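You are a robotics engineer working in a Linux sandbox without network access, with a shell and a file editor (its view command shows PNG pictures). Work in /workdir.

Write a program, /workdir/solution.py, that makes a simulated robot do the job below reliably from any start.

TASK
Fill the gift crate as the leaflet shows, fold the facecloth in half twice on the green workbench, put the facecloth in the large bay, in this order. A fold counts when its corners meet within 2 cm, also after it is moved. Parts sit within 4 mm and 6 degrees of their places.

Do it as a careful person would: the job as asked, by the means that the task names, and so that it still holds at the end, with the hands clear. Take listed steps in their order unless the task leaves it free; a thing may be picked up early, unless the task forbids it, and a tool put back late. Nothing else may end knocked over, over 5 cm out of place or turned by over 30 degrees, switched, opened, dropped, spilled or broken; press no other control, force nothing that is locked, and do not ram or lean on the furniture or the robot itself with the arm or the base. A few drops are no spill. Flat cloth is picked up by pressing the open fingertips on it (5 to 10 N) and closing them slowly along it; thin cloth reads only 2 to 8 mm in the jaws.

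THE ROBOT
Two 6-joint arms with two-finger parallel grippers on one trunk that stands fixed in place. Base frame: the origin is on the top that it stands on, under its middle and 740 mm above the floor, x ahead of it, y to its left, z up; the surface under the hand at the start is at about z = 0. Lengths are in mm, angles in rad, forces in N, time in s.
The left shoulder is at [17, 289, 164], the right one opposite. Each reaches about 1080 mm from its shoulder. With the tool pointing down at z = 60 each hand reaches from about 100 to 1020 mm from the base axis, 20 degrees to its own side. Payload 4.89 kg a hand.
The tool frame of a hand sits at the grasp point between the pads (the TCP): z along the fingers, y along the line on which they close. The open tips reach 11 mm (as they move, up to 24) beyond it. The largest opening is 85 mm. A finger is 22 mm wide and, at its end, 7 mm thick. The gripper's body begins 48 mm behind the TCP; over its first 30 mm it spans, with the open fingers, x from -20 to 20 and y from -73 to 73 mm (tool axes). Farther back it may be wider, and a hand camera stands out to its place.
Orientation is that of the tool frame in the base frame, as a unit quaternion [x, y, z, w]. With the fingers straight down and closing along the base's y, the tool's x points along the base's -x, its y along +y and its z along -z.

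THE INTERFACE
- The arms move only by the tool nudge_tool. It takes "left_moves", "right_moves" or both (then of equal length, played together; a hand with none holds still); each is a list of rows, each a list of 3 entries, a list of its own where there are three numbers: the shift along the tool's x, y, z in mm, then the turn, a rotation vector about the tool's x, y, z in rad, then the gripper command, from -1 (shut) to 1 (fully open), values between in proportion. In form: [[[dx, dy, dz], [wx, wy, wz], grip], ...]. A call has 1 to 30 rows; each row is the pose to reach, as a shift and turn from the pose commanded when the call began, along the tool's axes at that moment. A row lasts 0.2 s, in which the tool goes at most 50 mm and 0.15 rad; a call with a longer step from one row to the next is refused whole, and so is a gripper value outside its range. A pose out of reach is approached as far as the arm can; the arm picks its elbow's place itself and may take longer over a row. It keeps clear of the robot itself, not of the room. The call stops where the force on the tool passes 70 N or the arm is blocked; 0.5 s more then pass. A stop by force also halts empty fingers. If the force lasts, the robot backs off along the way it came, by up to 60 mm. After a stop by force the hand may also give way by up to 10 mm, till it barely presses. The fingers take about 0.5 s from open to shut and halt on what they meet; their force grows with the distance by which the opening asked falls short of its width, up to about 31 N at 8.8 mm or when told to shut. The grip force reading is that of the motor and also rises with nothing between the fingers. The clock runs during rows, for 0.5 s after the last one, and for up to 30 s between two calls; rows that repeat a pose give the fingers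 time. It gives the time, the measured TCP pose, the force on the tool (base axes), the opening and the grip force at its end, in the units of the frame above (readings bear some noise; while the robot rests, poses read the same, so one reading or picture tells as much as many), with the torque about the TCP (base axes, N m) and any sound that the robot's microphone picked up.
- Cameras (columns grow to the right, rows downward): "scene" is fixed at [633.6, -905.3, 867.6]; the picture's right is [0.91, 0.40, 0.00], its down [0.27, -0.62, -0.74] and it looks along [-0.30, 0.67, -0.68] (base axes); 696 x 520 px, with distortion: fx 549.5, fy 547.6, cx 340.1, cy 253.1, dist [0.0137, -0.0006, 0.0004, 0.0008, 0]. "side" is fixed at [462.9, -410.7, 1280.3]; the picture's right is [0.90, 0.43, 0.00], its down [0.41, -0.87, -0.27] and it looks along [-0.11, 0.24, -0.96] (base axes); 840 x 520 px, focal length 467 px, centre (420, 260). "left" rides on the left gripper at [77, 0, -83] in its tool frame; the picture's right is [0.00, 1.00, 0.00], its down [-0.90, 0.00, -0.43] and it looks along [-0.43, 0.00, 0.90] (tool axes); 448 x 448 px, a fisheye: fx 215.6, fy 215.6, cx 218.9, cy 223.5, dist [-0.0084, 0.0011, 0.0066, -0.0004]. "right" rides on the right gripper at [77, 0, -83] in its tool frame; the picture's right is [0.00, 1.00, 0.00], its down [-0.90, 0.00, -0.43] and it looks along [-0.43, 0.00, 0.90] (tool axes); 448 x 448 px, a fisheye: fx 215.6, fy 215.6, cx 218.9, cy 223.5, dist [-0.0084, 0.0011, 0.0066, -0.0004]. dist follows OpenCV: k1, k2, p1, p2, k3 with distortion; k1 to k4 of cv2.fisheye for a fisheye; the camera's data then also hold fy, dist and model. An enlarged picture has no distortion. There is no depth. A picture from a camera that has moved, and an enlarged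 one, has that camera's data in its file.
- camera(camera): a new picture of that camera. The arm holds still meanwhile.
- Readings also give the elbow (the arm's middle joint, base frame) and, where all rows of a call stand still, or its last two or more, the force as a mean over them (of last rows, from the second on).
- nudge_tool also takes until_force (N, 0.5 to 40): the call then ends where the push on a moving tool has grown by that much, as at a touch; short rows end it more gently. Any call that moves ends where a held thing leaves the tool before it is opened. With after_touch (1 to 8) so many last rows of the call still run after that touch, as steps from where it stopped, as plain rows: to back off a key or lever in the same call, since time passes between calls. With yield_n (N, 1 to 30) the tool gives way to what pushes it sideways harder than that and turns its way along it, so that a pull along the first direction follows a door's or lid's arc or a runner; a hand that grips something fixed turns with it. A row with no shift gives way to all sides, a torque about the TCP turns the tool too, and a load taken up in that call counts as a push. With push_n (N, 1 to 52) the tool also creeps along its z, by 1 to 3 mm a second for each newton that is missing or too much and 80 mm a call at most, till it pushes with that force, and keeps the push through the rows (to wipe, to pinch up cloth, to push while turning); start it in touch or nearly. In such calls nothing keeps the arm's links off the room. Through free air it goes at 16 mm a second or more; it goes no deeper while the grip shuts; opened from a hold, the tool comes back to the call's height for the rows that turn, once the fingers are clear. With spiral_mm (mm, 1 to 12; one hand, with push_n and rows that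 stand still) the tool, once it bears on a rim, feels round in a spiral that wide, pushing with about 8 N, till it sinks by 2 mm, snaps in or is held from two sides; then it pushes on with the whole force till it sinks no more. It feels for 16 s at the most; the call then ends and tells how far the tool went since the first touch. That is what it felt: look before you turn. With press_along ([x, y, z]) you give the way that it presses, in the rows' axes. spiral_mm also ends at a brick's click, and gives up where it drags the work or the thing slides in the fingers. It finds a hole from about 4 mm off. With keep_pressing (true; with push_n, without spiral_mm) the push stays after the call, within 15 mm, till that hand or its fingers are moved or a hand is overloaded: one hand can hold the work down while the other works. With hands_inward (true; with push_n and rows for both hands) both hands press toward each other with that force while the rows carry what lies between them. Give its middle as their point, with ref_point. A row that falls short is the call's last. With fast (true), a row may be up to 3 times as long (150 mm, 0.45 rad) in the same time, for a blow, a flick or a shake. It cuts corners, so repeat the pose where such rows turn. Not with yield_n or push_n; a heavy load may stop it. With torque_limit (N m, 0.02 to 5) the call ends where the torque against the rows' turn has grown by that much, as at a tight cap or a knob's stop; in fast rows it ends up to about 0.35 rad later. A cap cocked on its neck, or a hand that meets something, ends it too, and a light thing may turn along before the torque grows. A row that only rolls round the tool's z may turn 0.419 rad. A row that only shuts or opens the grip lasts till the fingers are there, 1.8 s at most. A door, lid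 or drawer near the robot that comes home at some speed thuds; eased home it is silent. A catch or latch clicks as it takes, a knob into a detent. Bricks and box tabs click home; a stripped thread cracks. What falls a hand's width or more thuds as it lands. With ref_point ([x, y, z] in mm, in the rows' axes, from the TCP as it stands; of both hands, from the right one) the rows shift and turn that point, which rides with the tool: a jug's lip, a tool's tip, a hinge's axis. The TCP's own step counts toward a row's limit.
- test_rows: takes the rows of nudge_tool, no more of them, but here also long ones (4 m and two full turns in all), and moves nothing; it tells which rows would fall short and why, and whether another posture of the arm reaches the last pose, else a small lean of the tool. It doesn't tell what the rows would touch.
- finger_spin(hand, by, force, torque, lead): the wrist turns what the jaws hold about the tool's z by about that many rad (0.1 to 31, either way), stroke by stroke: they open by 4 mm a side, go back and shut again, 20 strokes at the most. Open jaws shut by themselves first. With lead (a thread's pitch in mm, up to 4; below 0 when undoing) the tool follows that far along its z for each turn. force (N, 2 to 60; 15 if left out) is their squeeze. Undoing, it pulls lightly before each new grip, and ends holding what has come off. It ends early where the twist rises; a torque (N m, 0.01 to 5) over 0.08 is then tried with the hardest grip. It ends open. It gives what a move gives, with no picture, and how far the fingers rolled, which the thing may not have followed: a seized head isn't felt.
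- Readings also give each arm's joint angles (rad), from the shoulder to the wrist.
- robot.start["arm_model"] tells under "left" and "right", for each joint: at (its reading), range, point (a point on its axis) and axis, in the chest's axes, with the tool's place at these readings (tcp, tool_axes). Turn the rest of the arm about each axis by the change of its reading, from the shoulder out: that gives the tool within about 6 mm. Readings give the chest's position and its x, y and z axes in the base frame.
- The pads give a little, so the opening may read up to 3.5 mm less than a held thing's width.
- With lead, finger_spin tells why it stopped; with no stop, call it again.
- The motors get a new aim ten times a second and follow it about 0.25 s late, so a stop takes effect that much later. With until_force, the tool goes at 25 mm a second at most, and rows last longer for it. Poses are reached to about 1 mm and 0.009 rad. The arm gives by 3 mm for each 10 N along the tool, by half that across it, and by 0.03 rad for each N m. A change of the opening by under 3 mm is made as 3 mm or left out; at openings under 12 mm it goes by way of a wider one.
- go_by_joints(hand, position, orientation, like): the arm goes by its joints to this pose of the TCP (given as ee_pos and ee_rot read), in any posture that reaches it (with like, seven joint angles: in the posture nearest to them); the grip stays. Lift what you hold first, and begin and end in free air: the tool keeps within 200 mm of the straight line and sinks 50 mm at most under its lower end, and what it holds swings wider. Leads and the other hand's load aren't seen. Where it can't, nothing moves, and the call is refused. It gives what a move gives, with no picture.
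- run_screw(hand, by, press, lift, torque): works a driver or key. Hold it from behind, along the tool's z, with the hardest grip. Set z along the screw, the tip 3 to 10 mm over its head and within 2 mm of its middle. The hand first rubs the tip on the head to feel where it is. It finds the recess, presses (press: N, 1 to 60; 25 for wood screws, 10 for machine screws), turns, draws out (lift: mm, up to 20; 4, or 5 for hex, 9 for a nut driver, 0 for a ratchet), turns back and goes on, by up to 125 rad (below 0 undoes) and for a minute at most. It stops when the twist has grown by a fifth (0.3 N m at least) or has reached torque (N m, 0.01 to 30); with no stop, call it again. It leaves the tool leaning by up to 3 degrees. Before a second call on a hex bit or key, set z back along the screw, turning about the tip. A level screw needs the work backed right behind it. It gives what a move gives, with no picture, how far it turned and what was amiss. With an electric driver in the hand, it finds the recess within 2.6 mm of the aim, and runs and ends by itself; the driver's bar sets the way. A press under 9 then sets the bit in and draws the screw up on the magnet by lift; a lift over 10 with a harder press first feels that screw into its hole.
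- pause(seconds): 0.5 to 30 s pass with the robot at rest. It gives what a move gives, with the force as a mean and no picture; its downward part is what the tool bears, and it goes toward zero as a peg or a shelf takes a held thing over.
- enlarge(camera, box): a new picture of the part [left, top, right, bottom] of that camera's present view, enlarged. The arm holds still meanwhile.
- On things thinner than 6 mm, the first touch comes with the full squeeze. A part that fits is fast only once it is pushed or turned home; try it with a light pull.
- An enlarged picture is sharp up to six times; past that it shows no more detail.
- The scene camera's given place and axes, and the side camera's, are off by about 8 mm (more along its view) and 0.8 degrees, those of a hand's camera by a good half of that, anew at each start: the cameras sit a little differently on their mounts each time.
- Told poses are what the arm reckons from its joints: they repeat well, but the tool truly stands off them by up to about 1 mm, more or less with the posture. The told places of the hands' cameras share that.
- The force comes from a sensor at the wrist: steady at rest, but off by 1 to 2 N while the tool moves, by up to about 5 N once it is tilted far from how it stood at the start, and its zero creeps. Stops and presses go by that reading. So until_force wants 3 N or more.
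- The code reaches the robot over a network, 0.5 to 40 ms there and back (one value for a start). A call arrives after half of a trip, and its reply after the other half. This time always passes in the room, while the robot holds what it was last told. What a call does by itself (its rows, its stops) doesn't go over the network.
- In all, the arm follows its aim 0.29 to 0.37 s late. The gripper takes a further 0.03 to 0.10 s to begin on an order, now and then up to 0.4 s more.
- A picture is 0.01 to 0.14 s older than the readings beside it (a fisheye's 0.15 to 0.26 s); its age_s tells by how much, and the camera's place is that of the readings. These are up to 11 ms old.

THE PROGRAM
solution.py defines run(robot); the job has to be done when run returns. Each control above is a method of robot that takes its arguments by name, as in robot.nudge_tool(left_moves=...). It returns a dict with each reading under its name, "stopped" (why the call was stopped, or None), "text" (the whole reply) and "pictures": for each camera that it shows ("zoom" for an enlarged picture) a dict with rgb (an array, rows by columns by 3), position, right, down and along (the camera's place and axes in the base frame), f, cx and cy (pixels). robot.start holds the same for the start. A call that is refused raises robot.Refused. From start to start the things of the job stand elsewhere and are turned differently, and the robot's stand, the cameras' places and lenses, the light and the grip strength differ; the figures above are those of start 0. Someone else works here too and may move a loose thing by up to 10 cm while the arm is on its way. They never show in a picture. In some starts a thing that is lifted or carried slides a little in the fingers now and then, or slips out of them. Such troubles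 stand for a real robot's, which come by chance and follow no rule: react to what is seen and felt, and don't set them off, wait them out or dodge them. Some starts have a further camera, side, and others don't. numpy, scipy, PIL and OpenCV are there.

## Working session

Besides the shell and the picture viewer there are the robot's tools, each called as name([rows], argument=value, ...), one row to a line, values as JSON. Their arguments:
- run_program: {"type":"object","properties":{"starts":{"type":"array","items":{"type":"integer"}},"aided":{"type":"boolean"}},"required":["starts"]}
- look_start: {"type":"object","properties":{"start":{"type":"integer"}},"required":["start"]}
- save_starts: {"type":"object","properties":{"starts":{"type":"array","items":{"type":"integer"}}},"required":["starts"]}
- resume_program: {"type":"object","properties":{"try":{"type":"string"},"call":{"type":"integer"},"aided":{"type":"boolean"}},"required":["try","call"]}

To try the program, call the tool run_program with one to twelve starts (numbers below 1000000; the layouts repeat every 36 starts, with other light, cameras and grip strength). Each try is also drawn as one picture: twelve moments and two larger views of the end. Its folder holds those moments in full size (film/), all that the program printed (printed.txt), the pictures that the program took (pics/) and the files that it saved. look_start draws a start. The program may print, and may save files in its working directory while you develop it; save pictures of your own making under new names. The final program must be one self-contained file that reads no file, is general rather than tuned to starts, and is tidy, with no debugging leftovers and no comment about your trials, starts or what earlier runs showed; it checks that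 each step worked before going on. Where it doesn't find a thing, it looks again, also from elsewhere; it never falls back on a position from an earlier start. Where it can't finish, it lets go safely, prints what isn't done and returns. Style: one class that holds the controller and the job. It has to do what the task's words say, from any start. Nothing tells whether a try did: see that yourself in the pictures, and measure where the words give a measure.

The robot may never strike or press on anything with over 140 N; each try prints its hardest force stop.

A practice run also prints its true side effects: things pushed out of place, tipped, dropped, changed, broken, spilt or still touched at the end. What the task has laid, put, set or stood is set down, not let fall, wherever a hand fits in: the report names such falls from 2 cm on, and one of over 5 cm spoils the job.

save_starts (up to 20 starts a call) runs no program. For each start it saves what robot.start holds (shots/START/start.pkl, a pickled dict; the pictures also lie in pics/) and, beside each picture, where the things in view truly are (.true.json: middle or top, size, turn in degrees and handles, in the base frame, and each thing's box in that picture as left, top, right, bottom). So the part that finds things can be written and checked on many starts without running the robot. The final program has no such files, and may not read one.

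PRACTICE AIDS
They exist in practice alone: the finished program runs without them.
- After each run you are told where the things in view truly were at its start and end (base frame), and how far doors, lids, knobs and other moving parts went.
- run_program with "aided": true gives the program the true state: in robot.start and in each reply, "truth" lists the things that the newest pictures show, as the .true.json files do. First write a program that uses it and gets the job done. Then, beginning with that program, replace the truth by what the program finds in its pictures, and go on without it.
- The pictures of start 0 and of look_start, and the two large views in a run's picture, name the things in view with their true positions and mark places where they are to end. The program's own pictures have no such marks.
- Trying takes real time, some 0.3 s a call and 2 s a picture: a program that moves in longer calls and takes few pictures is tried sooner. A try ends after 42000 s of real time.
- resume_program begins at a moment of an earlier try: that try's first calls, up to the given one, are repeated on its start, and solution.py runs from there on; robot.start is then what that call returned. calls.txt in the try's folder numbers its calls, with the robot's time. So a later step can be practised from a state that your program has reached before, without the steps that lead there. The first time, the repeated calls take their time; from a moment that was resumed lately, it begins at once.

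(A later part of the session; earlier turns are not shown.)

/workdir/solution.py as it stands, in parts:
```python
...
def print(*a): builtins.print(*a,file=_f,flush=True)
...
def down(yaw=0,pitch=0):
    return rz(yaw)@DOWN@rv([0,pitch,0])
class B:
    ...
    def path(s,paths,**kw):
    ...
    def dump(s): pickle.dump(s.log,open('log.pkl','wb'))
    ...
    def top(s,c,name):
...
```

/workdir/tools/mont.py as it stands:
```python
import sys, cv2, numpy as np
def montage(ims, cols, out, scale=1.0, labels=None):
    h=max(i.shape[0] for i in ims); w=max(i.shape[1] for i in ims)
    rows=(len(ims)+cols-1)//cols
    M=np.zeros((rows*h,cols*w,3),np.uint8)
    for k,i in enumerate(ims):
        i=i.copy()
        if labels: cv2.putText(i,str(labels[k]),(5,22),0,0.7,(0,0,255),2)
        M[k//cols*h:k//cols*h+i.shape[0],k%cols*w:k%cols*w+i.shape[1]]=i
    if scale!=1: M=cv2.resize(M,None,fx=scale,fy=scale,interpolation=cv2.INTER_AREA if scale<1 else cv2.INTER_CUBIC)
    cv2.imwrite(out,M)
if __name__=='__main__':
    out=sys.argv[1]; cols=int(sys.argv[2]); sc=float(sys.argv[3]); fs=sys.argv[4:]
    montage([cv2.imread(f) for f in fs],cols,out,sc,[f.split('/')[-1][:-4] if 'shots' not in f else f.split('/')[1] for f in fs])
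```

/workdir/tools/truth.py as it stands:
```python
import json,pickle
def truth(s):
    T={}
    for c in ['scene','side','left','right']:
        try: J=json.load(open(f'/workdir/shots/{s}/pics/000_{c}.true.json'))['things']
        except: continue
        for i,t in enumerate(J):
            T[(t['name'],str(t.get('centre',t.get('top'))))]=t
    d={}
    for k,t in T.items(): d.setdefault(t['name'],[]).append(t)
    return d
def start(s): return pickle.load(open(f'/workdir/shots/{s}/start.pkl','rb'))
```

View /workdir/view/a.png

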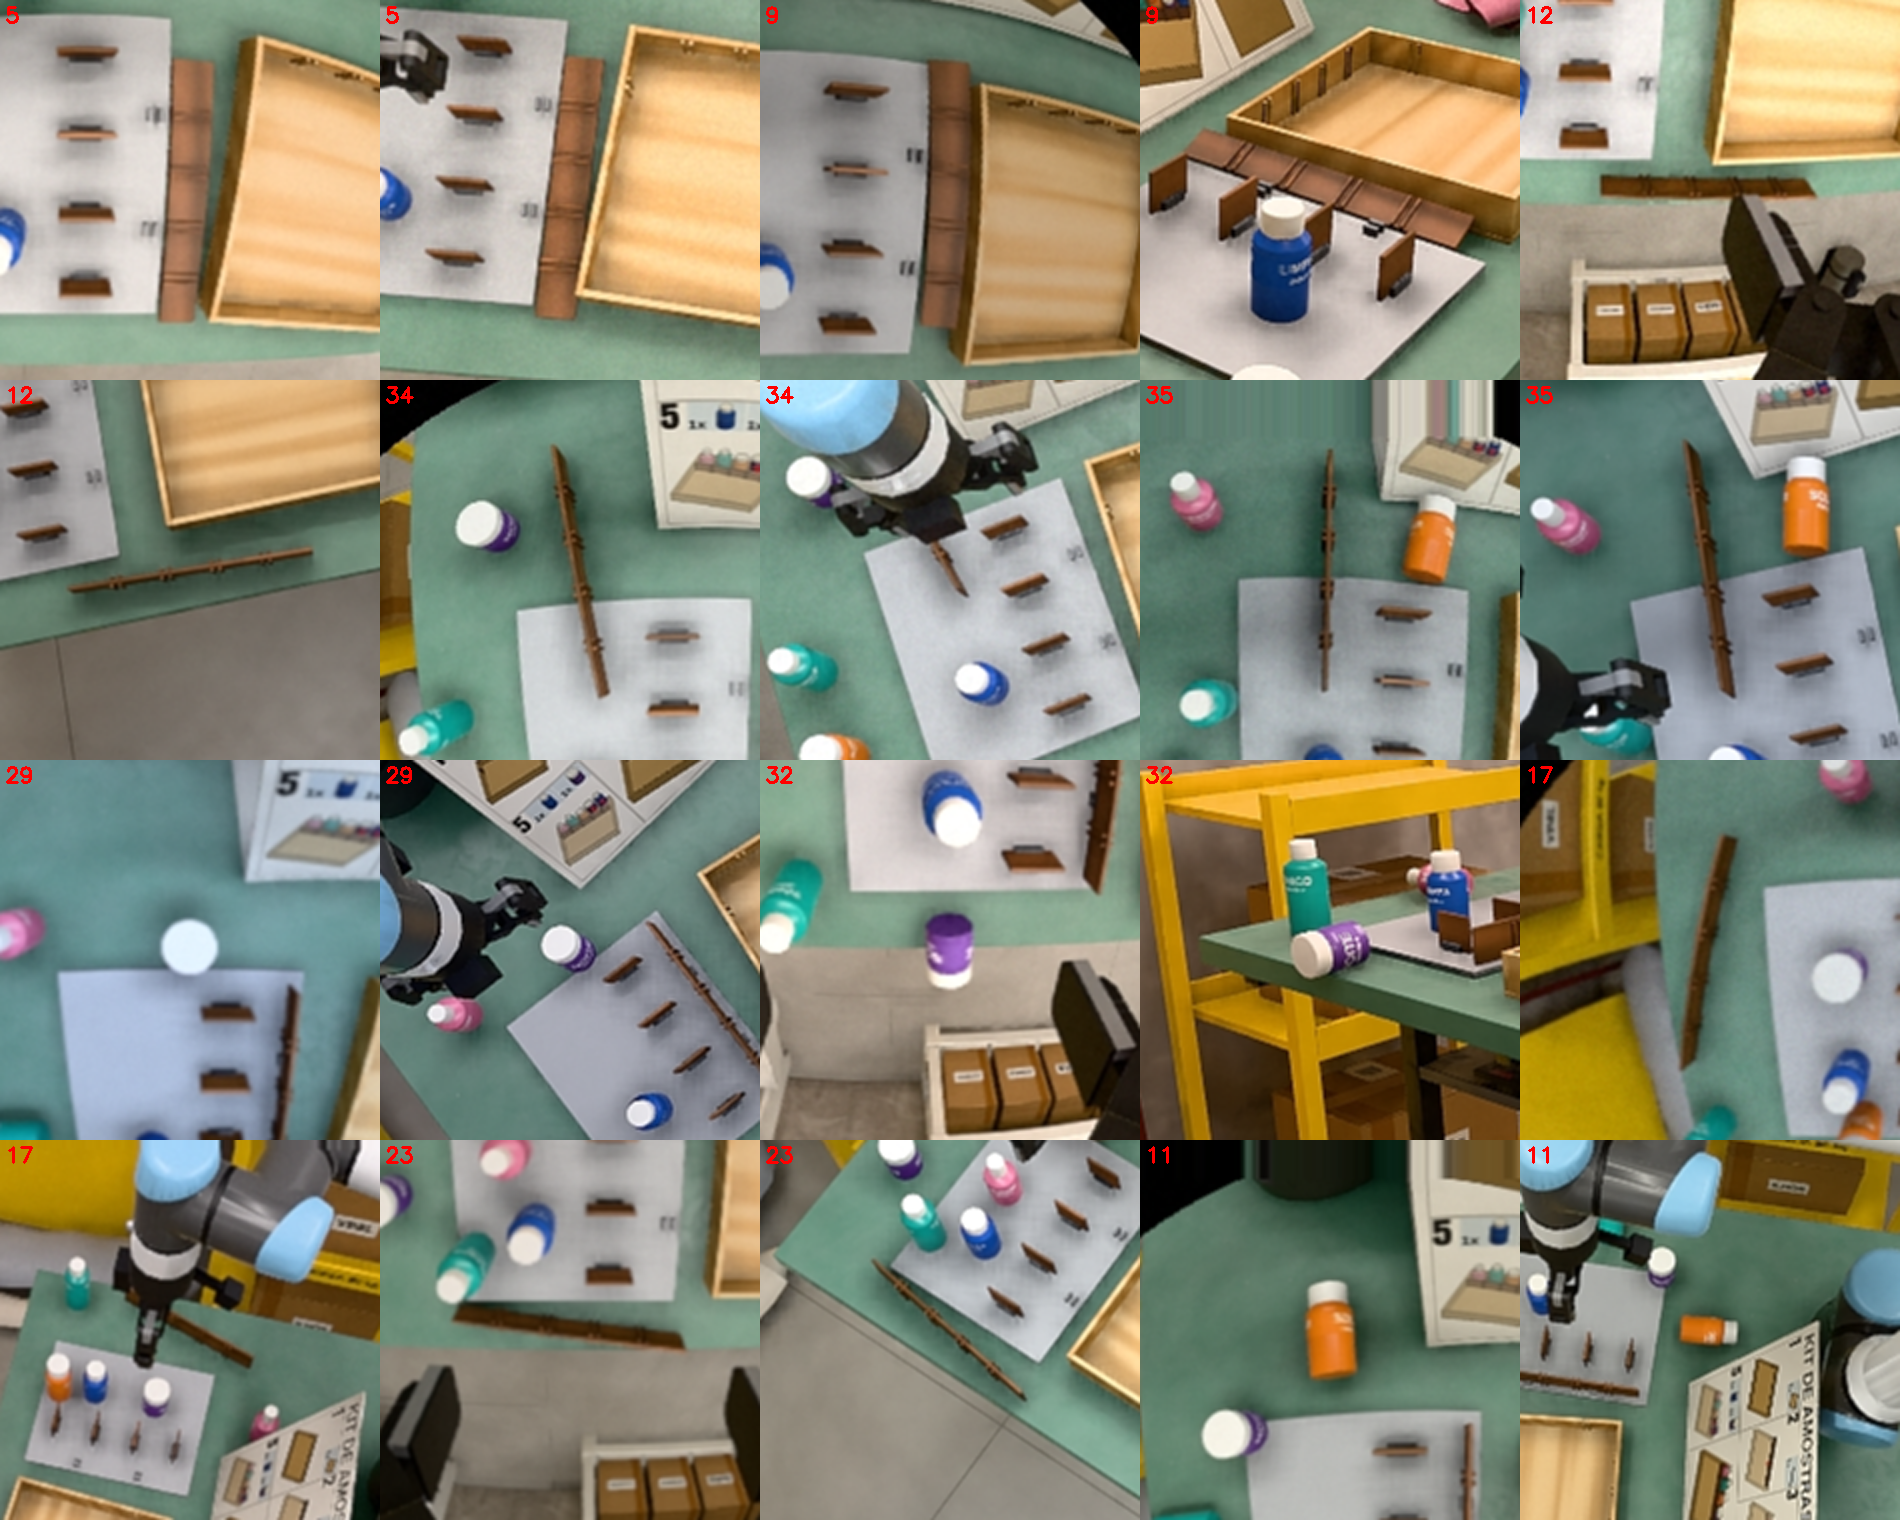

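```bash
cd /workdir; mkdir -p parts; cat > parts/00_head.py <<'E'
"""Fill the gift crate, fold the facecloth in half twice and lay it in the large bay.

A pose is [x, y, z, lean_x, lean_y, yaw]: the tool points straight down, is turned by yaw
about the vertical and then leant by the level rotation vector (lean_x, lean_y).
Lengths are in mm, angles in rad, forces in N.
"""
import itertools

import cv2
import numpy as np
from scipy import ndimage
from scipy.optimize import least_squares
from scipy.spatial.transform import Rotation

HANDS = ("left", "right")
UP = np.array([0.0, 0.0, 1.0])
TOOL_DOWN = np.diag([-1.0, 1.0, -1.0])
FULL_GAP = 85.0

CLOTH_SIDE = 300.0


class Job:
    """The controller of both arms and the job that they do."""

    def __init__(self, robot):
        self.robot = robot
        self.now = dict(robot.start)
        self.gap = {hand: FULL_GAP for hand in HANDS}
        self.mount = {hand: np.zeros(6) for hand in HANDS}
        self.lens = {hand: self.lens_in_tool(hand) for hand in HANDS}
        self.obstacles = {}
E
cat > parts/10_motion.py <<'E'

    # ------------------------------------------------------------------ geometry

    @staticmethod
    def turn(vector):
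        return Rotation.from_rotvec(vector).as_matrix()

    @staticmethod
    def unit(vector):
        vector = np.asarray(vector, float)
        return vector / max(np.linalg.norm(vector), 1e-9)

    @staticmethod
    def heading(angle):
        return np.array([np.cos(angle), np.sin(angle), 0.0])

    @staticmethod
    def bearing(vector):
        return float(np.arctan2(vector[1], vector[0]))

    @staticmethod
    def wrap(angle, near=0.0, period=2 * np.pi):
        return near + (angle - near + period / 2) % period - period / 2

    @staticmethod
    def at(point, z=None, yaw=0.0, lean=(0.0, 0.0)):
        """A pose at this point, or over it at the height z."""
        return np.array([point[0], point[1], point[2] if z is None else z, lean[0], lean[1], yaw], float)

    @staticmethod
    def shifted(pose, shift):
        return np.asarray(pose, float) + np.r_[shift, 0.0, 0.0, 0.0]

    def lean_to(self, way, angle):
        """The lean that swings the fingertips towards a level direction."""
        return (np.cross(self.unit([way[0], way[1], 0.0]), UP) * angle)[:2]

    def axes(self, pose):
        return self.turn([pose[3], pose[4], 0.0]) @ self.turn([0.0, 0.0, pose[5]]) @ TOOL_DOWN

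    def pose_of(self, hand, point, axes):
        """The pose with these tool axes, its yaw in the range that the wrist has there."""
        swing = np.cross(-UP, axes[:, 2])
        lean = self.unit(swing) * np.arctan2(np.linalg.norm(swing), -axes[2, 2])
        yaw = self.bearing((self.turn(-lean) @ axes @ TOOL_DOWN)[:, 0])
        return self.at(point, None, self.wrap(yaw, self.outward(hand, point)), lean)

    # ------------------------------------------------------------------ the arms' shape

    @staticmethod
    def base(hand):
        return np.array([60.0, 420.0 if hand == "left" else -420.0, 164.0])

    def outward(self, hand, point):
        """The heading of the arm that holds its tool upright at this point."""
        way = np.asarray(point[:2]) - self.base(hand)[:2]
        aside = np.arcsin(134.0 / max(np.linalg.norm(way), 134.0))
        return self.bearing(way) + (aside if hand == "left" else -aside)

    def posture(self, hand, pose):
        """Joint angles and link capsules of the elbow-up arm at a pose; None if out of reach."""
        side = 1.0 if hand == "right" else -1.0
        axes, base = self.axes(pose), self.base(hand)
        wrist = pose[:3] - 242.0 * axes[:, 2]
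        if np.linalg.norm((wrist - base)[:2]) < 150.0:
            return None
        heading = self.outward(hand, wrist)
        ahead = self.heading(heading)
        inward = side * np.cross(UP, ahead)
        cross = side * np.cross(axes[:, 2], inward)
        if np.linalg.norm(cross) < 0.25:
            return None
        cross = self.unit(cross)
        knuckle = wrist - 100.0 * cross
        forearm_end = knuckle - 127.0 * inward
        out, rise = (forearm_end - base) @ ahead, forearm_end[2] - base[2]
        span = np.hypot(out, rise)
        if not 170.0 < span < 795.0:
            return None
        shoulder_lean = np.arctan2(out, rise) - np.arccos((425.0**2 + span**2 - 392.0**2) / (850.0 * span))
        elbow_bend = np.pi - np.arccos((425.0**2 + 392.0**2 - span**2) / (850.0 * 392.0))
        pitch = shoulder_lean + elbow_bend - np.arctan2(cross @ ahead, cross[2]) + np.pi / 2
        bend = np.arccos(np.clip(axes[:, 2] @ inward, -1.0, 1.0))
        roll = side * np.arctan2(-cross @ axes[:, 1], -cross @ axes[:, 0])
        joints = np.array([side * heading, shoulder_lean, 0.0, elbow_bend, pitch, bend, roll])
        limits = np.array(self.robot.start["arm_model"][hand]["range"])
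        if np.any((joints < limits[:, 0] + 0.03)[[0, 1, 3, 4, 5, 6]] | (joints > limits[:, 1] - 0.03)[[0, 1, 3, 4, 5, 6]]):
            return None
        shoulder = base + 138.0 * inward
        elbow = shoulder + 425.0 * (np.sin(shoulder_lean) * ahead + np.cos(shoulder_lean) * UP)
        camera = pose[:3] + axes @ [80.0, 0.0, -98.0]
        links = [(shoulder, elbow, 52.0), (shoulder, base, 62.0), (elbow, elbow - 131.0 * inward, 60.0),
                 (elbow - 131.0 * inward, forearm_end, 42.0), (forearm_end, knuckle + 15.0 * inward, 45.0),
                 (knuckle, wrist + 15.0 * cross, 45.0), (wrist, pose[:3] - 115.0 * axes[:, 2], 42.0),
                 (camera, pose[:3] - 125.0 * axes[:, 2], 26.0)]
        return {"joints": joints, "links": links}

    @staticmethod
    def tip_reach(gap):
        """How far the fingertips stand beyond the TCP."""
        return float(np.interp(gap, [0, 20, 43, 60, 75, 85], [24.0, 24.0, 22.0, 19.0, 15.0, 11.0]))

    def hand_boxes(self, gap):
        """The gripper as boxes (middle, half size) in the tool frame."""
        tip, half = self.tip_reach(gap), gap / 2
        boxes = [((0.0, 0.0, -70.0), (20.0, 62.0 + 0.13 * gap, 22.0))]
        for side in (-1.0, 1.0):
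            boxes.append(((0.0, side * (half + 3.75), tip - 19.0), (11.0, 3.75, 19.0)))
            boxes.append(((0.0, side * (half + 10.0), tip - 38.0), (14.0, 10.0, 10.0)))
            boxes.append(((0.0, side * (half + 17.0), tip - 58.0), (19.0, 20.0, 10.0)))
        return boxes

    def clearance(self, hand, pose, gap=FULL_GAP, ignore=(), fingers=True):
        """The least distance of arm and gripper from the known things and the bench top."""
        posture = self.posture(hand, pose)
        if posture is None:
            return -1000.0
        axes = self.axes(pose)
        least = min(min(a[2], b[2]) - radius for a, b, radius in posture["links"])
        clouds = [cloud for name, cloud in self.obstacles.items() if name not in ignore]
        points = np.concatenate(clouds) if clouds else np.full((1, 3), 1e4)
        for a, b, radius in posture["links"]:
            along = np.clip((points - a) @ (b - a) / ((b - a) @ (b - a)), 0.0, 1.0)
            least = min(least, np.linalg.norm(points - a - along[:, None] * (b - a), axis=1).min() - radius)
        local = (points - pose[:3]) @ axes
        for middle, half in self.hand_boxes(gap)[:None if fingers else 1]:
            beyond = np.abs(local - middle) - half
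            apart = np.linalg.norm(np.maximum(beyond, 0.0), axis=1) + np.minimum(beyond.max(axis=1), 0.0)
            least = min(least, apart.min())
            if middle[2] < -25.0:
                least = min(least, pose[2] + axes[2] @ middle - np.abs(axes[2]) @ half)
        return float(least)

    # ------------------------------------------------------------------ moving

    def call(self, name, **arguments):
        reply = getattr(self.robot, name)(**arguments)
        self.now.update(reply)
        return reply

    def tool(self, hand):
        """The measured place and axes of a tool."""
        return np.array(self.now[hand + "_ee_pos"], float), Rotation.from_quat(self.now[hand + "_ee_rot"]).as_matrix()

    def pose(self, hand):
        return self.pose_of(hand, *self.tool(hand))

    def opening(self, hand):
        return self.now[hand + "_finger_gap"]

    def row(self, hand, shift=(0.0, 0.0, 0.0), turn=(0.0, 0.0, 0.0)):
        return [[float(v) for v in shift], [float(v) for v in turn], float(2.0 * self.gap[hand] / FULL_GAP - 1.0)]

    def drive(self, paths, step=46.0, **options):
        """Lead one or both hands through equally many poses. True if they got to the end."""
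        paths = {hand: [np.asarray(pose, float) for pose in path] for hand, path in paths.items()}
        for _ in range(40):
            last = {hand: self.pose(hand) for hand in paths}
            origin = {hand: self.tool(hand) for hand in paths}
            rows = {hand: [] for hand in paths}
            first = next(iter(paths))
            while paths[first] and len(rows[first]) < 30:
                ways = {hand: path[0] - last[hand] for hand, path in paths.items()}
                count = max(1, int(np.ceil(max(max(np.linalg.norm(way[:3]) / step,
                                                   (np.linalg.norm(way[3:5]) + abs(way[5])) / min(0.135, step / 110))
                                               for way in ways.values()))))
                for hand, (place, axes) in origin.items():
                    last[hand] = last[hand] + ways[hand] / count
                    turn = Rotation.from_matrix(axes.T @ self.axes(last[hand])).as_rotvec()
                    rows[hand].append(self.row(hand, axes.T @ (last[hand][:3] - place), turn))
                    if count == 1:
                        paths[hand].pop(0)
                if max(np.linalg.norm(made[-1][1]) for made in rows.values()) > 2.3:
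                    break
            if self.call("nudge_tool", **{hand + "_moves": made for hand, made in rows.items()}, **options)["stopped"]:
                return False
            if not paths[first]:
                return True
        return False

    def move(self, hand, *path, gap=None, **options):
        if gap is not None:
            self.gap[hand] = float(gap)
        return self.drive({hand: path}, **options)

    def set_gap(self, hands, gap, rows=1, **options):
        """Open or shut one or both grippers where they stand; more rows make it slower."""
        moves = {}
        for hand in [hands] if isinstance(hands, str) else hands:
            moves[hand + "_moves"] = []
            for between in np.linspace(self.gap[hand], gap, rows + 1)[1:]:
                self.gap[hand] = float(between)
                moves[hand + "_moves"].append(self.row(hand))
        return self.call("nudge_tool", **moves, **options)
E
cat > parts/20_camera.py <<'E'

    # ------------------------------------------------------------------ cameras

    def lens_in_tool(self, hand):
        """The told place and axes of a hand's camera in its tool frame."""
        place, axes = self.tool(hand)
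        view = self.as_view(self.robot.start["pictures"][hand], hand)
        return axes.T @ (view["place"] - place), axes.T @ view["axes"]

    @staticmethod
    def as_view(picture, camera):
        axes = Rotation.from_matrix(np.array([picture["right"], picture["down"], picture["along"]]).T).as_matrix()
        return {"rgb": np.asarray(picture["rgb"]), "camera": camera, "axes": axes,
                "place": np.array(picture["position"], float), "model": picture.get("model"),
                "f": np.array([picture["f"], picture.get("fy", picture["f"])]),
                "middle": np.array([picture["cx"], picture["cy"]]) - 0.5, "dist": picture.get("dist")}

    def eye(self, view):
        """Place and axes of a view's camera, with what is known of its mount's error."""
        mount = self.mount.get(view["camera"], np.zeros(6))
        return view["place"] + view["axes"] @ mount[:3], view["axes"] @ self.turn(mount[3:])

    def project(self, view, points):
        """Pixels of points; those behind the camera come to lie far outside the picture."""
        place, axes = self.eye(view)
        local = (np.asarray(points, float) - place) @ axes
        depth = np.maximum(local[..., 2:], 1e-3)
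        flat = local[..., :2] / depth
        if view["model"] == "fisheye":
            radius = np.maximum(np.linalg.norm(flat, axis=-1, keepdims=True), 1e-9)
            angle = np.arctan(radius)
            flat = flat / radius * angle * np.polyval([*view["dist"][::-1], 1.0], angle**2)
        return np.clip(view["middle"] + view["f"] * flat, -1e4, 1e4)

    def rays(self, view, pixels):
        flat = (np.asarray(pixels, float) - view["middle"]) / view["f"]
        if view["model"] == "fisheye":
            radius = np.maximum(np.linalg.norm(flat, axis=-1, keepdims=True), 1e-9)
            angle = radius / np.polyval([*view["dist"][::-1], 1.0], radius**2)
            flat = flat / radius * np.tan(np.minimum(angle, 1.5))
        return np.concatenate([flat, np.ones_like(flat[..., :1])], axis=-1) @ self.eye(view)[1].T

    def on_level(self, view, pixels, z):
        """Where the rays of these pixels meet the level z."""
        place, rays = self.eye(view)[0], self.rays(view, pixels)
        return place + rays * ((z - place[2]) / np.minimum(rays[..., 2:], -1e-3))

    @staticmethod
    def sample(image, pixels, outside=0.0):
        """Bilinear values of an image at any array of pixels."""
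        flat = np.asarray(pixels, np.float32).reshape(-1, 2)
        padded = np.zeros((-(-len(flat) // 1024) * 1024, 2), np.float32)
        padded[:len(flat)] = flat
        values = cv2.remap(image, padded.reshape(-1, 1024, 2), None, cv2.INTER_LINEAR, borderValue=(outside,) * 4)
        return values.reshape((-1,) + image.shape[2:])[:len(flat)].reshape(np.shape(pixels)[:-1] + image.shape[2:])

    def look(self, hand, points=None, margin=0.0):
        """A picture of a hand's camera: the whole view, or enlarged to these points and a margin round them."""
        if points is None:
            view = self.as_view(self.call("camera", camera=hand)["pictures"][hand], hand)
        else:
            view = self.as_view(self.call("enlarge", camera=hand, box=self.box_round(hand, points, margin))
                                ["pictures"]["zoom"], hand)
        view["tool"], view["gap"] = self.tool(hand), self.opening(hand)
        return view

    def box_round(self, hand, points, margin):
        place, axes = self.tool(hand)
        lens = self.as_view(self.robot.start["pictures"][hand], hand)
        lens["place"], lens["axes"] = place + axes @ self.lens[hand][0], axes @ self.lens[hand][1]
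        place, axes = self.eye(lens)
        around = np.atleast_2d(points)[:, None, :] + margin * np.r_[np.eye(3), -np.eye(3)]
        local = (around.reshape(-1, 3) - place) @ axes
        flat = local[:, :2] / np.maximum(local[:, 2:], 1.0)
        half = np.clip(np.ptp(flat, axis=0).max() / 2, 0.14, 1.1)
        middle = np.clip((flat.min(axis=0) + flat.max(axis=0)) / 2, half - [1.3, 1.5], [1.3, 1.5] - half)
        corners = np.array([[*(middle + half * np.array(signs)), 1.0] for signs in itertools.product((-1, 1), repeat=2)])
        pixels = self.project(lens, place + corners @ axes.T)
        box = [pixels[:2, 0].max(), pixels[::2, 1].max(), pixels[2:, 0].min(), pixels[1::2, 1].min()]
        return [int(np.clip(round(value), 0, lens["rgb"].shape[0])) for value in box]

    def over(self, hand, point, height, yaw=0.0, pitch=0.0):
        """The pose with the camera this high over a point; a pitch turns the camera towards straight down."""
        pose = self.at(point, height, yaw, self.lean_to(-self.heading(yaw), pitch))
        return self.shifted(pose, -self.axes(pose) @ self.lens[hand][0])
E
cat > tools/build.sh <<'E'
#!/bin/bash
# build.sh [experiment]  -> solution.py
cd /workdir
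if [ -n "$1" ]; then cat $(ls parts/*.py | grep -v 99_run) exp/debug.py exp/$1.py > solution.py; else cat parts/*.py > solution.py; fi
python3 -m py_compile solution.py && wc -l solution.py; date
E
chmod +x tools/build.sh
cat > exp/debug.py <<'E'


import pickle, builtins, traceback, time
_f = open('log.txt', 'w') if __name__ != 'solution' else None
def log(*a):
    a = [np.round(x, 2).tolist() if isinstance(x, (np.ndarray, float, np.floating)) else x for x in a]
    builtins.print(*a, file=_f, flush=True)
class Dbg(Job):
    def __init__(s, robot):
        s.n = 0; s.calls = 0; s.truth = robot.start.get('truth'); s.tag = ''
        super().__init__(robot)
    def call(s, name, **a):
        r = super().call(name, **a); s.calls += 1
        if r.get('truth'): s.truth = r['truth']
        if r['stopped'] and 'as much as' not in r['stopped']: log('STOP', s.calls, r['stopped'])
        if 'sound' in r['text'] or 'hear' in r['text'] or 'thud' in r['text']: log('SOUND', s.calls, [l for l in r['text'].split('\n') if 'sound' in l or 'hear' in l or 'thud' in l])
        return r
    def th(s, name):
        T = s.truth['things'] if isinstance(s.truth, dict) else s.truth
        return [t for t in T if t['name'] == name]
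    def look(s, hand, points=None, margin=0.0):
        v = super().look(hand, points, margin); s.n += 1
        v['id'] = s.n
        pickle.dump(dict(v, truth=s.truth, mount=dict(s.mount), call=s.calls, tag=s.tag), open('v%03d.pkl' % s.n, 'wb'))
        return v
    def show(s, h, *a): log(s.calls, s.now['time_s'], *a, h, s.pose(h), s.now[h + '_force'], s.opening(h), s.now[h + '_grip_force'])
E
cat > tools/dev.py <<'E'
import sys,pickle,glob,types,numpy as np,cv2
sys.path.insert(0,'/workdir/tools')
from truth import *
from mont import montage
np.set_printoptions(precision=2,suppress=True,linewidth=170)
def load():
    src=''.join(open(f).read() for f in sorted(glob.glob('/workdir/parts/*.py')))
    m=types.ModuleType('sol'); open('/tmp/sol_dev.py','w').write(src); exec(compile(src,'/tmp/sol_dev.py','exec'),m.__dict__); return m
S=load()
class Fake:
    def __init__(s,n): s.start=start(n)
def job(n=0): return S.Job(Fake(n))
def views(run): return [pickle.load(open(f,'rb')) for f in sorted(glob.glob(run+'/v*.pkl'))]
def bgr(v): return np.ascontiguousarray(v['rgb'][:,:,::-1])
def tr(v,name):
    T=v['truth']['things'] if isinstance(v['truth'],dict) else v['truth']
    return [t for t in T if t['name']==name]
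E
cd tools; python3 - <<'E'
from dev import *
j=job(0)
for h in S.HANDS: print(j.posture(h,j.pose(h))['joints'],j.now[h+'_joint angles'],j.lens[h])
p=j.at([530,469.1,26],None,-0.122); print(j.posture('left',p)['joints'],[-0.391, 0.26, 0.0, 2.208, 2.466, 1.573, -0.513])
# check against arm_model FK for tilted poses
def fk(h,q):
    m=j.robot.start['arm_model'][h]; R=np.eye(3); t=np.zeros(3)
    for a,p0,ax,qq in zip(m['at'],m['point'],m['axis'],q):
        Ri=j.turn(np.array(ax)*(qq-a)); ti=np.array(p0)-Ri@p0
        t=R@ti+t; R=R@Ri
    return R@m['tcp']+t+[0,0,164],R@np.array(m['tool_axes']).T
rng=np.random.default_rng(0)
for h in S.HANDS:
    for i in range(4):
        p=np.r_[500,0,200,rng.normal(0,.4,2),rng.normal(0,1)]
        q=j.posture(h,p)
        if q is None: print(None); continue
        a,R=fk(h,q['joints']); print(h,a-p[:3],np.abs(R-j.axes(p)).max().round(3),q['joints'],j.pose_of(h,p[:3],j.axes(p))-p)
print(j.axes(j.over('left',[500,0],400,0,0.445))@j.lens['left'][1][:,2])
E
```

```text
[ 0.32  0.28  0.    1.5   1.77  1.57 -0.32] [0.316, 0.279, 0.0, 1.496, 1.775, 1.571, 0.316] (array([ 77.9,  -0.4, -82.6]), array([[-0.  , -0.9 , -0.43],
       [ 1.  , -0.  ,  0.  ],
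       [-0.  , -0.43,  0.9 ]]))
[-0.04 -0.46  0.    2.02  1.56  1.57  0.04] [-0.04, -0.459, 0.0, 2.019, 1.56, 1.571, -0.04] (array([ 77.6,   1. , -84.3]), array([[-0.  , -0.9 , -0.43],
       [ 1.  , -0.  ,  0.  ],
       [-0.  , -0.43,  0.9 ]]))
[-0.39  0.26  0.    2.21  2.47  1.57  0.51] [-0.391, 0.26, 0.0, 2.208, 2.466, 1.573, -0.513]
left [-0.07 -0.07  0.03] 1.575 [ 0.57  0.29  0.    1.62  1.93  1.64 -1.21] [0. 0. 0. 0. 0. 0.]
left [-0.04 -0.09  0.02] 1.348 [ 0.6   0.25  0.    1.73  2.13  1.73 -0.95] [ 0.  0.  0.  0. -0. -0.]
left [-0.05 -0.03 -0.03] 0.035 [0.62 0.68 0.   0.99 1.06 1.76 0.02] [0. 0. 0. 0. 0. 0.]
left [ 0.01 -0.16  0.13] 0.824 [ 0.39  0.14  0.    2.04  2.62  1.21 -0.52] [ 0.  0.  0.  0.  0. -0.]
right [ 0.08 -0.01 -0.09] 1.267 [ 0.79  0.7   0.    1.08  1.06  2.24 -2.29] [0. 0. 0. 0. 0. 0.]
right [ 0.04  0.01 -0.06] 1.307 [ 0.68  0.34  0.    1.58  1.91  1.94 -1.  ] [0. 0. 0. 0. 0. 0.]
right [ 0.07  0.02 -0.07] 0.856 [ 0.41  0.42  0.    1.42  1.51  1.26 -0.49] [ 0.  0.  0. -0. -0.  0.]
right [0.04 0.01 0.03] 0.206 [ 0.38  0.14  0.    2.07  2.68  1.18 -0.12] [ 0.  0.  0. -0.  0. -0.]
[-0.  0. -1.]
```

```bash
cd /workdir; sed -i 's/roll = side \* np.arctan2(-cross @ axes\[:, 1\], -cross @ axes\[:, 0\])/roll = side * np.arctan2(cross @ axes[:, 1], -cross @ axes[:, 0])/' parts/10_motion.py
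cat > parts/40_cloth.py <<'E'

    # ------------------------------------------------------------------ seeing the cloth

    @staticmethod
    def tint(view):
        """Per pixel the logarithms of red over green, of blue over green and of the brightness."""
        if "tint" not in view:
            logs = np.log(cv2.GaussianBlur(view["rgb"].astype(np.float32), (0, 0), 0.7) + 8.0)
            view["tint"] = np.dstack([logs[..., 0] - logs[..., 1], logs[..., 2] - logs[..., 1], logs.mean(axis=2)])
        return view["tint"]

    def cloth_outline(self, view, level=5.0):
        """The outline of the cloth on a level, anticlockwise in steps of 2 mm; None if there is none."""
        red, blue, _ = np.moveaxis(self.tint(view), 2, 0)
        mask = ((red > 0.16) & (blue > -0.1) & (red + 1.5 * blue > 0.2)).astype(np.uint8)
        contours = cv2.findContours(cv2.morphologyEx(mask, cv2.MORPH_OPEN, np.ones((2, 2))),
                                    cv2.RETR_EXTERNAL, cv2.CHAIN_APPROX_NONE)[0]
        if not contours:
            return None
        outline = self.on_level(view, max(contours, key=cv2.contourArea)[:, 0], level)[:, :2]
        if cv2.contourArea(outline.astype(np.float32), True) < 0:
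            outline = outline[::-1]
        outline = ndimage.gaussian_filter1d(outline, 1.2, axis=0, mode="wrap")
        closed = np.r_[outline, outline[:1]]
        run = np.r_[0.0, np.cumsum(np.linalg.norm(np.diff(closed, axis=0), axis=1))]
        return np.stack([np.interp(np.arange(0.0, run[-1], 2.0), run, closed[:, k]) for k in (0, 1)], axis=1)

    @staticmethod
    def inner_angles(outline, steps):
        ahead, behind = np.roll(outline, -steps, axis=0) - outline, np.roll(outline, steps, axis=0) - outline
        return (np.arctan2(behind[:, 1], behind[:, 0]) - np.arctan2(ahead[:, 1], ahead[:, 0])) % (2 * np.pi)

    def cloth_tips(self, outline):
        """The pointed places of an outline."""
        angles = (self.inner_angles(outline, 7) + self.inner_angles(outline, 15)) / 2
        tips = []
        for index in np.flatnonzero((angles == ndimage.minimum_filter1d(angles, 21, mode="wrap")) & (angles < 2.35)):
            sides = outline[[(index + 22) % len(outline), index - 22]] - outline[index]
            inward = self.unit(np.r_[self.unit(sides[0]) + self.unit(sides[1]), 0.0])
            tips.append({"index": index, "point": np.r_[outline[index], 0.0], "inward": inward, "angle": angles[index]})
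        return tips
E
cat > exp/c1.py <<'E'

class X(Dbg):
    def top(s, c, tag=''):
        s.tag = tag
        s.move('left', s.over('left', np.r_[c[:2], 0], 480, 0, 0.2), gap=85)
        v = s.look('left', [np.r_[c[:2], 0] + d for d in ([220, 220, 0], [-220, 220, 0], [220, -220, 0], [-220, -220, 0])])
        t = s.th('facecloth')[0]; K = np.array(t['own_corners'])
        log(tag, s.n, 'call', s.calls, s.now['time_s'], K, t['lies_open'], t['top_z'])
        o = s.cloth_outline(v)
        return K, o, s.cloth_tips(o)
    def yaw(s, h, p, a, period=np.pi, near=None):
        return s.wrap(a, s.outward(h, p) if near is None else near, period)
    def pinch(s, h, p, yaw, gap=55, push=7, rows=5):
        s.move(h, s.at(p, 130, yaw), s.at(p, 45, yaw), gap=gap)
        s.move(h, s.at(p, 5, yaw), until_force=4); z = s.pose(h)[2]
        s.set_gap(h, 0, rows, push_n=push); s.show(h, 'pinch', z)
    def release(s, hs, gap=45):
        s.set_gap(hs, gap, 1)
        s.drive({h: [s.shifted(s.pose(h), [0, 0, 90])] for h in hs}, step=30)
    def single_lay(s, tip, end, u):
        p = tip['point'] + 35 * tip['inward']; a = s.bearing(tip['inward']); y = s.yaw('left', p, a)
        s.pinch('left', p, y)
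        y2 = s.wrap(y + s.bearing(-u) - a, s.outward('left', end))
        s.move('left', s.at(p, 200, y), s.at(end - u * 330, 440, y2), step=30)
        s.move('left', s.at(end - u * 330, 385, y2), s.at(end - u * 75, 55, y2), s.at(end - u * 35, 33, y2), step=20)
        s.release(['left'])
    def flatten(s):
        cr = s.th('pine gift crate')[0]['centre']; wb = s.th('green workbench')[0]['top']; cl = np.array(s.th('facecloth')[0]['centre'])
        y0 = cr[1] + 175; X1 = wb[0] + 395; C = np.array([X1 - 210, y0 + 150, 0]); s.C = C
        K, o, tips = s.top(cl, 'heap')
        for it in range(3):
            m = o.mean(0)
            real = [t for t in tips if np.linalg.norm(K[:, :2] - t['point'][:2], axis=1).min() < 20] or tips
            A = max(real, key=lambda t: np.linalg.norm(t['point'][:2] - m))
            end = np.array([C[0] - 30, y0 - 10, 0])
            s.single_lay(A, end, np.array([0, -1., 0]))
            K, o, tips = s.top(C + [0, 30, 0], 'laid')
            A = min(tips, key=lambda t: np.linalg.norm(t['point'] - end)); ia = np.linalg.norm(K - A['point'], axis=1).argmin()
            cand = [(np.linalg.norm(K[(ia + d) % 4, :2] - t['point'][:2]), i) for d in (1, 3) for i, t in enumerate(tips)]
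            if min(cand)[0] > 25: log('no B'); continue
            B = tips[min(cand)[1]]
            pa = A['point'] + 35 * A['inward']; pb = B['point'] + 35 * B['inward']
            body = np.sign(np.cross(B['point'] - A['point'], np.r_[o.mean(0), 0] - A['point'])[2])  # +1: body on the left
            ya = s.yaw('right', pa, s.bearing(A['inward']), 2 * np.pi) ; yb = s.yaw('left', pb, s.bearing(B['inward']))
            s.pinch('right', pa, ya)
            s.pinch('left', pb, yb)
            u = np.array([body, 0, 0.])   # lay direction
            ya2 = ya + s.wrap(s.bearing(-u + [0, 1, 0]) - s.bearing(A['inward'])); yb2 = yb + s.wrap(s.bearing(-u + [0, -1, 0]) - s.bearing(B['inward']))
            log('body', body, ya, ya2, yb, yb2)
            def two(d, z, w=122, lean=0.0):
                a = C + u * d + [0, -w, 0]
                return s.at(a, z, ya2, s.lean_to(a - s.base('right'), lean)), s.at(C + u * d + [0, w, 0], z, yb2)
            def go(P, step): s.drive({'right': [p[0] for p in P], 'left': [p[1] for p in P]}, step=step)
            L = 0.5 if body < 0 else 0
            go([(s.at(pa, 150, ya), s.at(pb, 150, yb)), two(-60, 350, lean=L), two(-170, 350, lean=L)], 25)
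            s.tag = 'hang'; s.look('left'); s.show('left'); s.show('right'); log(np.array(s.th('facecloth')[0]['own_corners']))
            go([two(-170, 295, lean=L), two(85, 55), two(125, 33)], 20)
            s.release(['left', 'right'])
            s.move('right', s.shifted(s.pose('right'), [0, 0, 120]), s.at([450, -250, 330]))
            K, o, tips = s.top(C, 'flat')
            if s.th('facecloth')[0]['lies_open'] > 0.9: return K
        return None
def run(robot):
    s = X(robot); K = s.flatten()
    if K is None: return
    # single arm fold: far edge middle -> near edge middle
    order = np.argsort(K[:, 0]); a = K[order[2:]].mean(0); b = K[order[:2]].mean(0); u = s.unit((b - a) * [1, 1, 0])
    var = int(robot.start['left_ee_pos'][0]) % 2; log('var', var)
    p = a + u * 30; y = s.yaw('left', p, s.bearing(u) + (np.pi / 2 if var else 0))
    s.pinch('left', p, y, 55 if var else 80)
    q = b - u * 25
    s.move('left', *[s.at(p + (q - p) * (1 - np.cos(t)) / 2, 33 + 85 * np.sin(t), y) for t in np.linspace(0.3, np.pi, 10)], step=15)
    s.release(['left']); s.top(s.C, 'fold')
E
tools/build.sh c1
```

```text
451 solution.py
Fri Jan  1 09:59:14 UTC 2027
```

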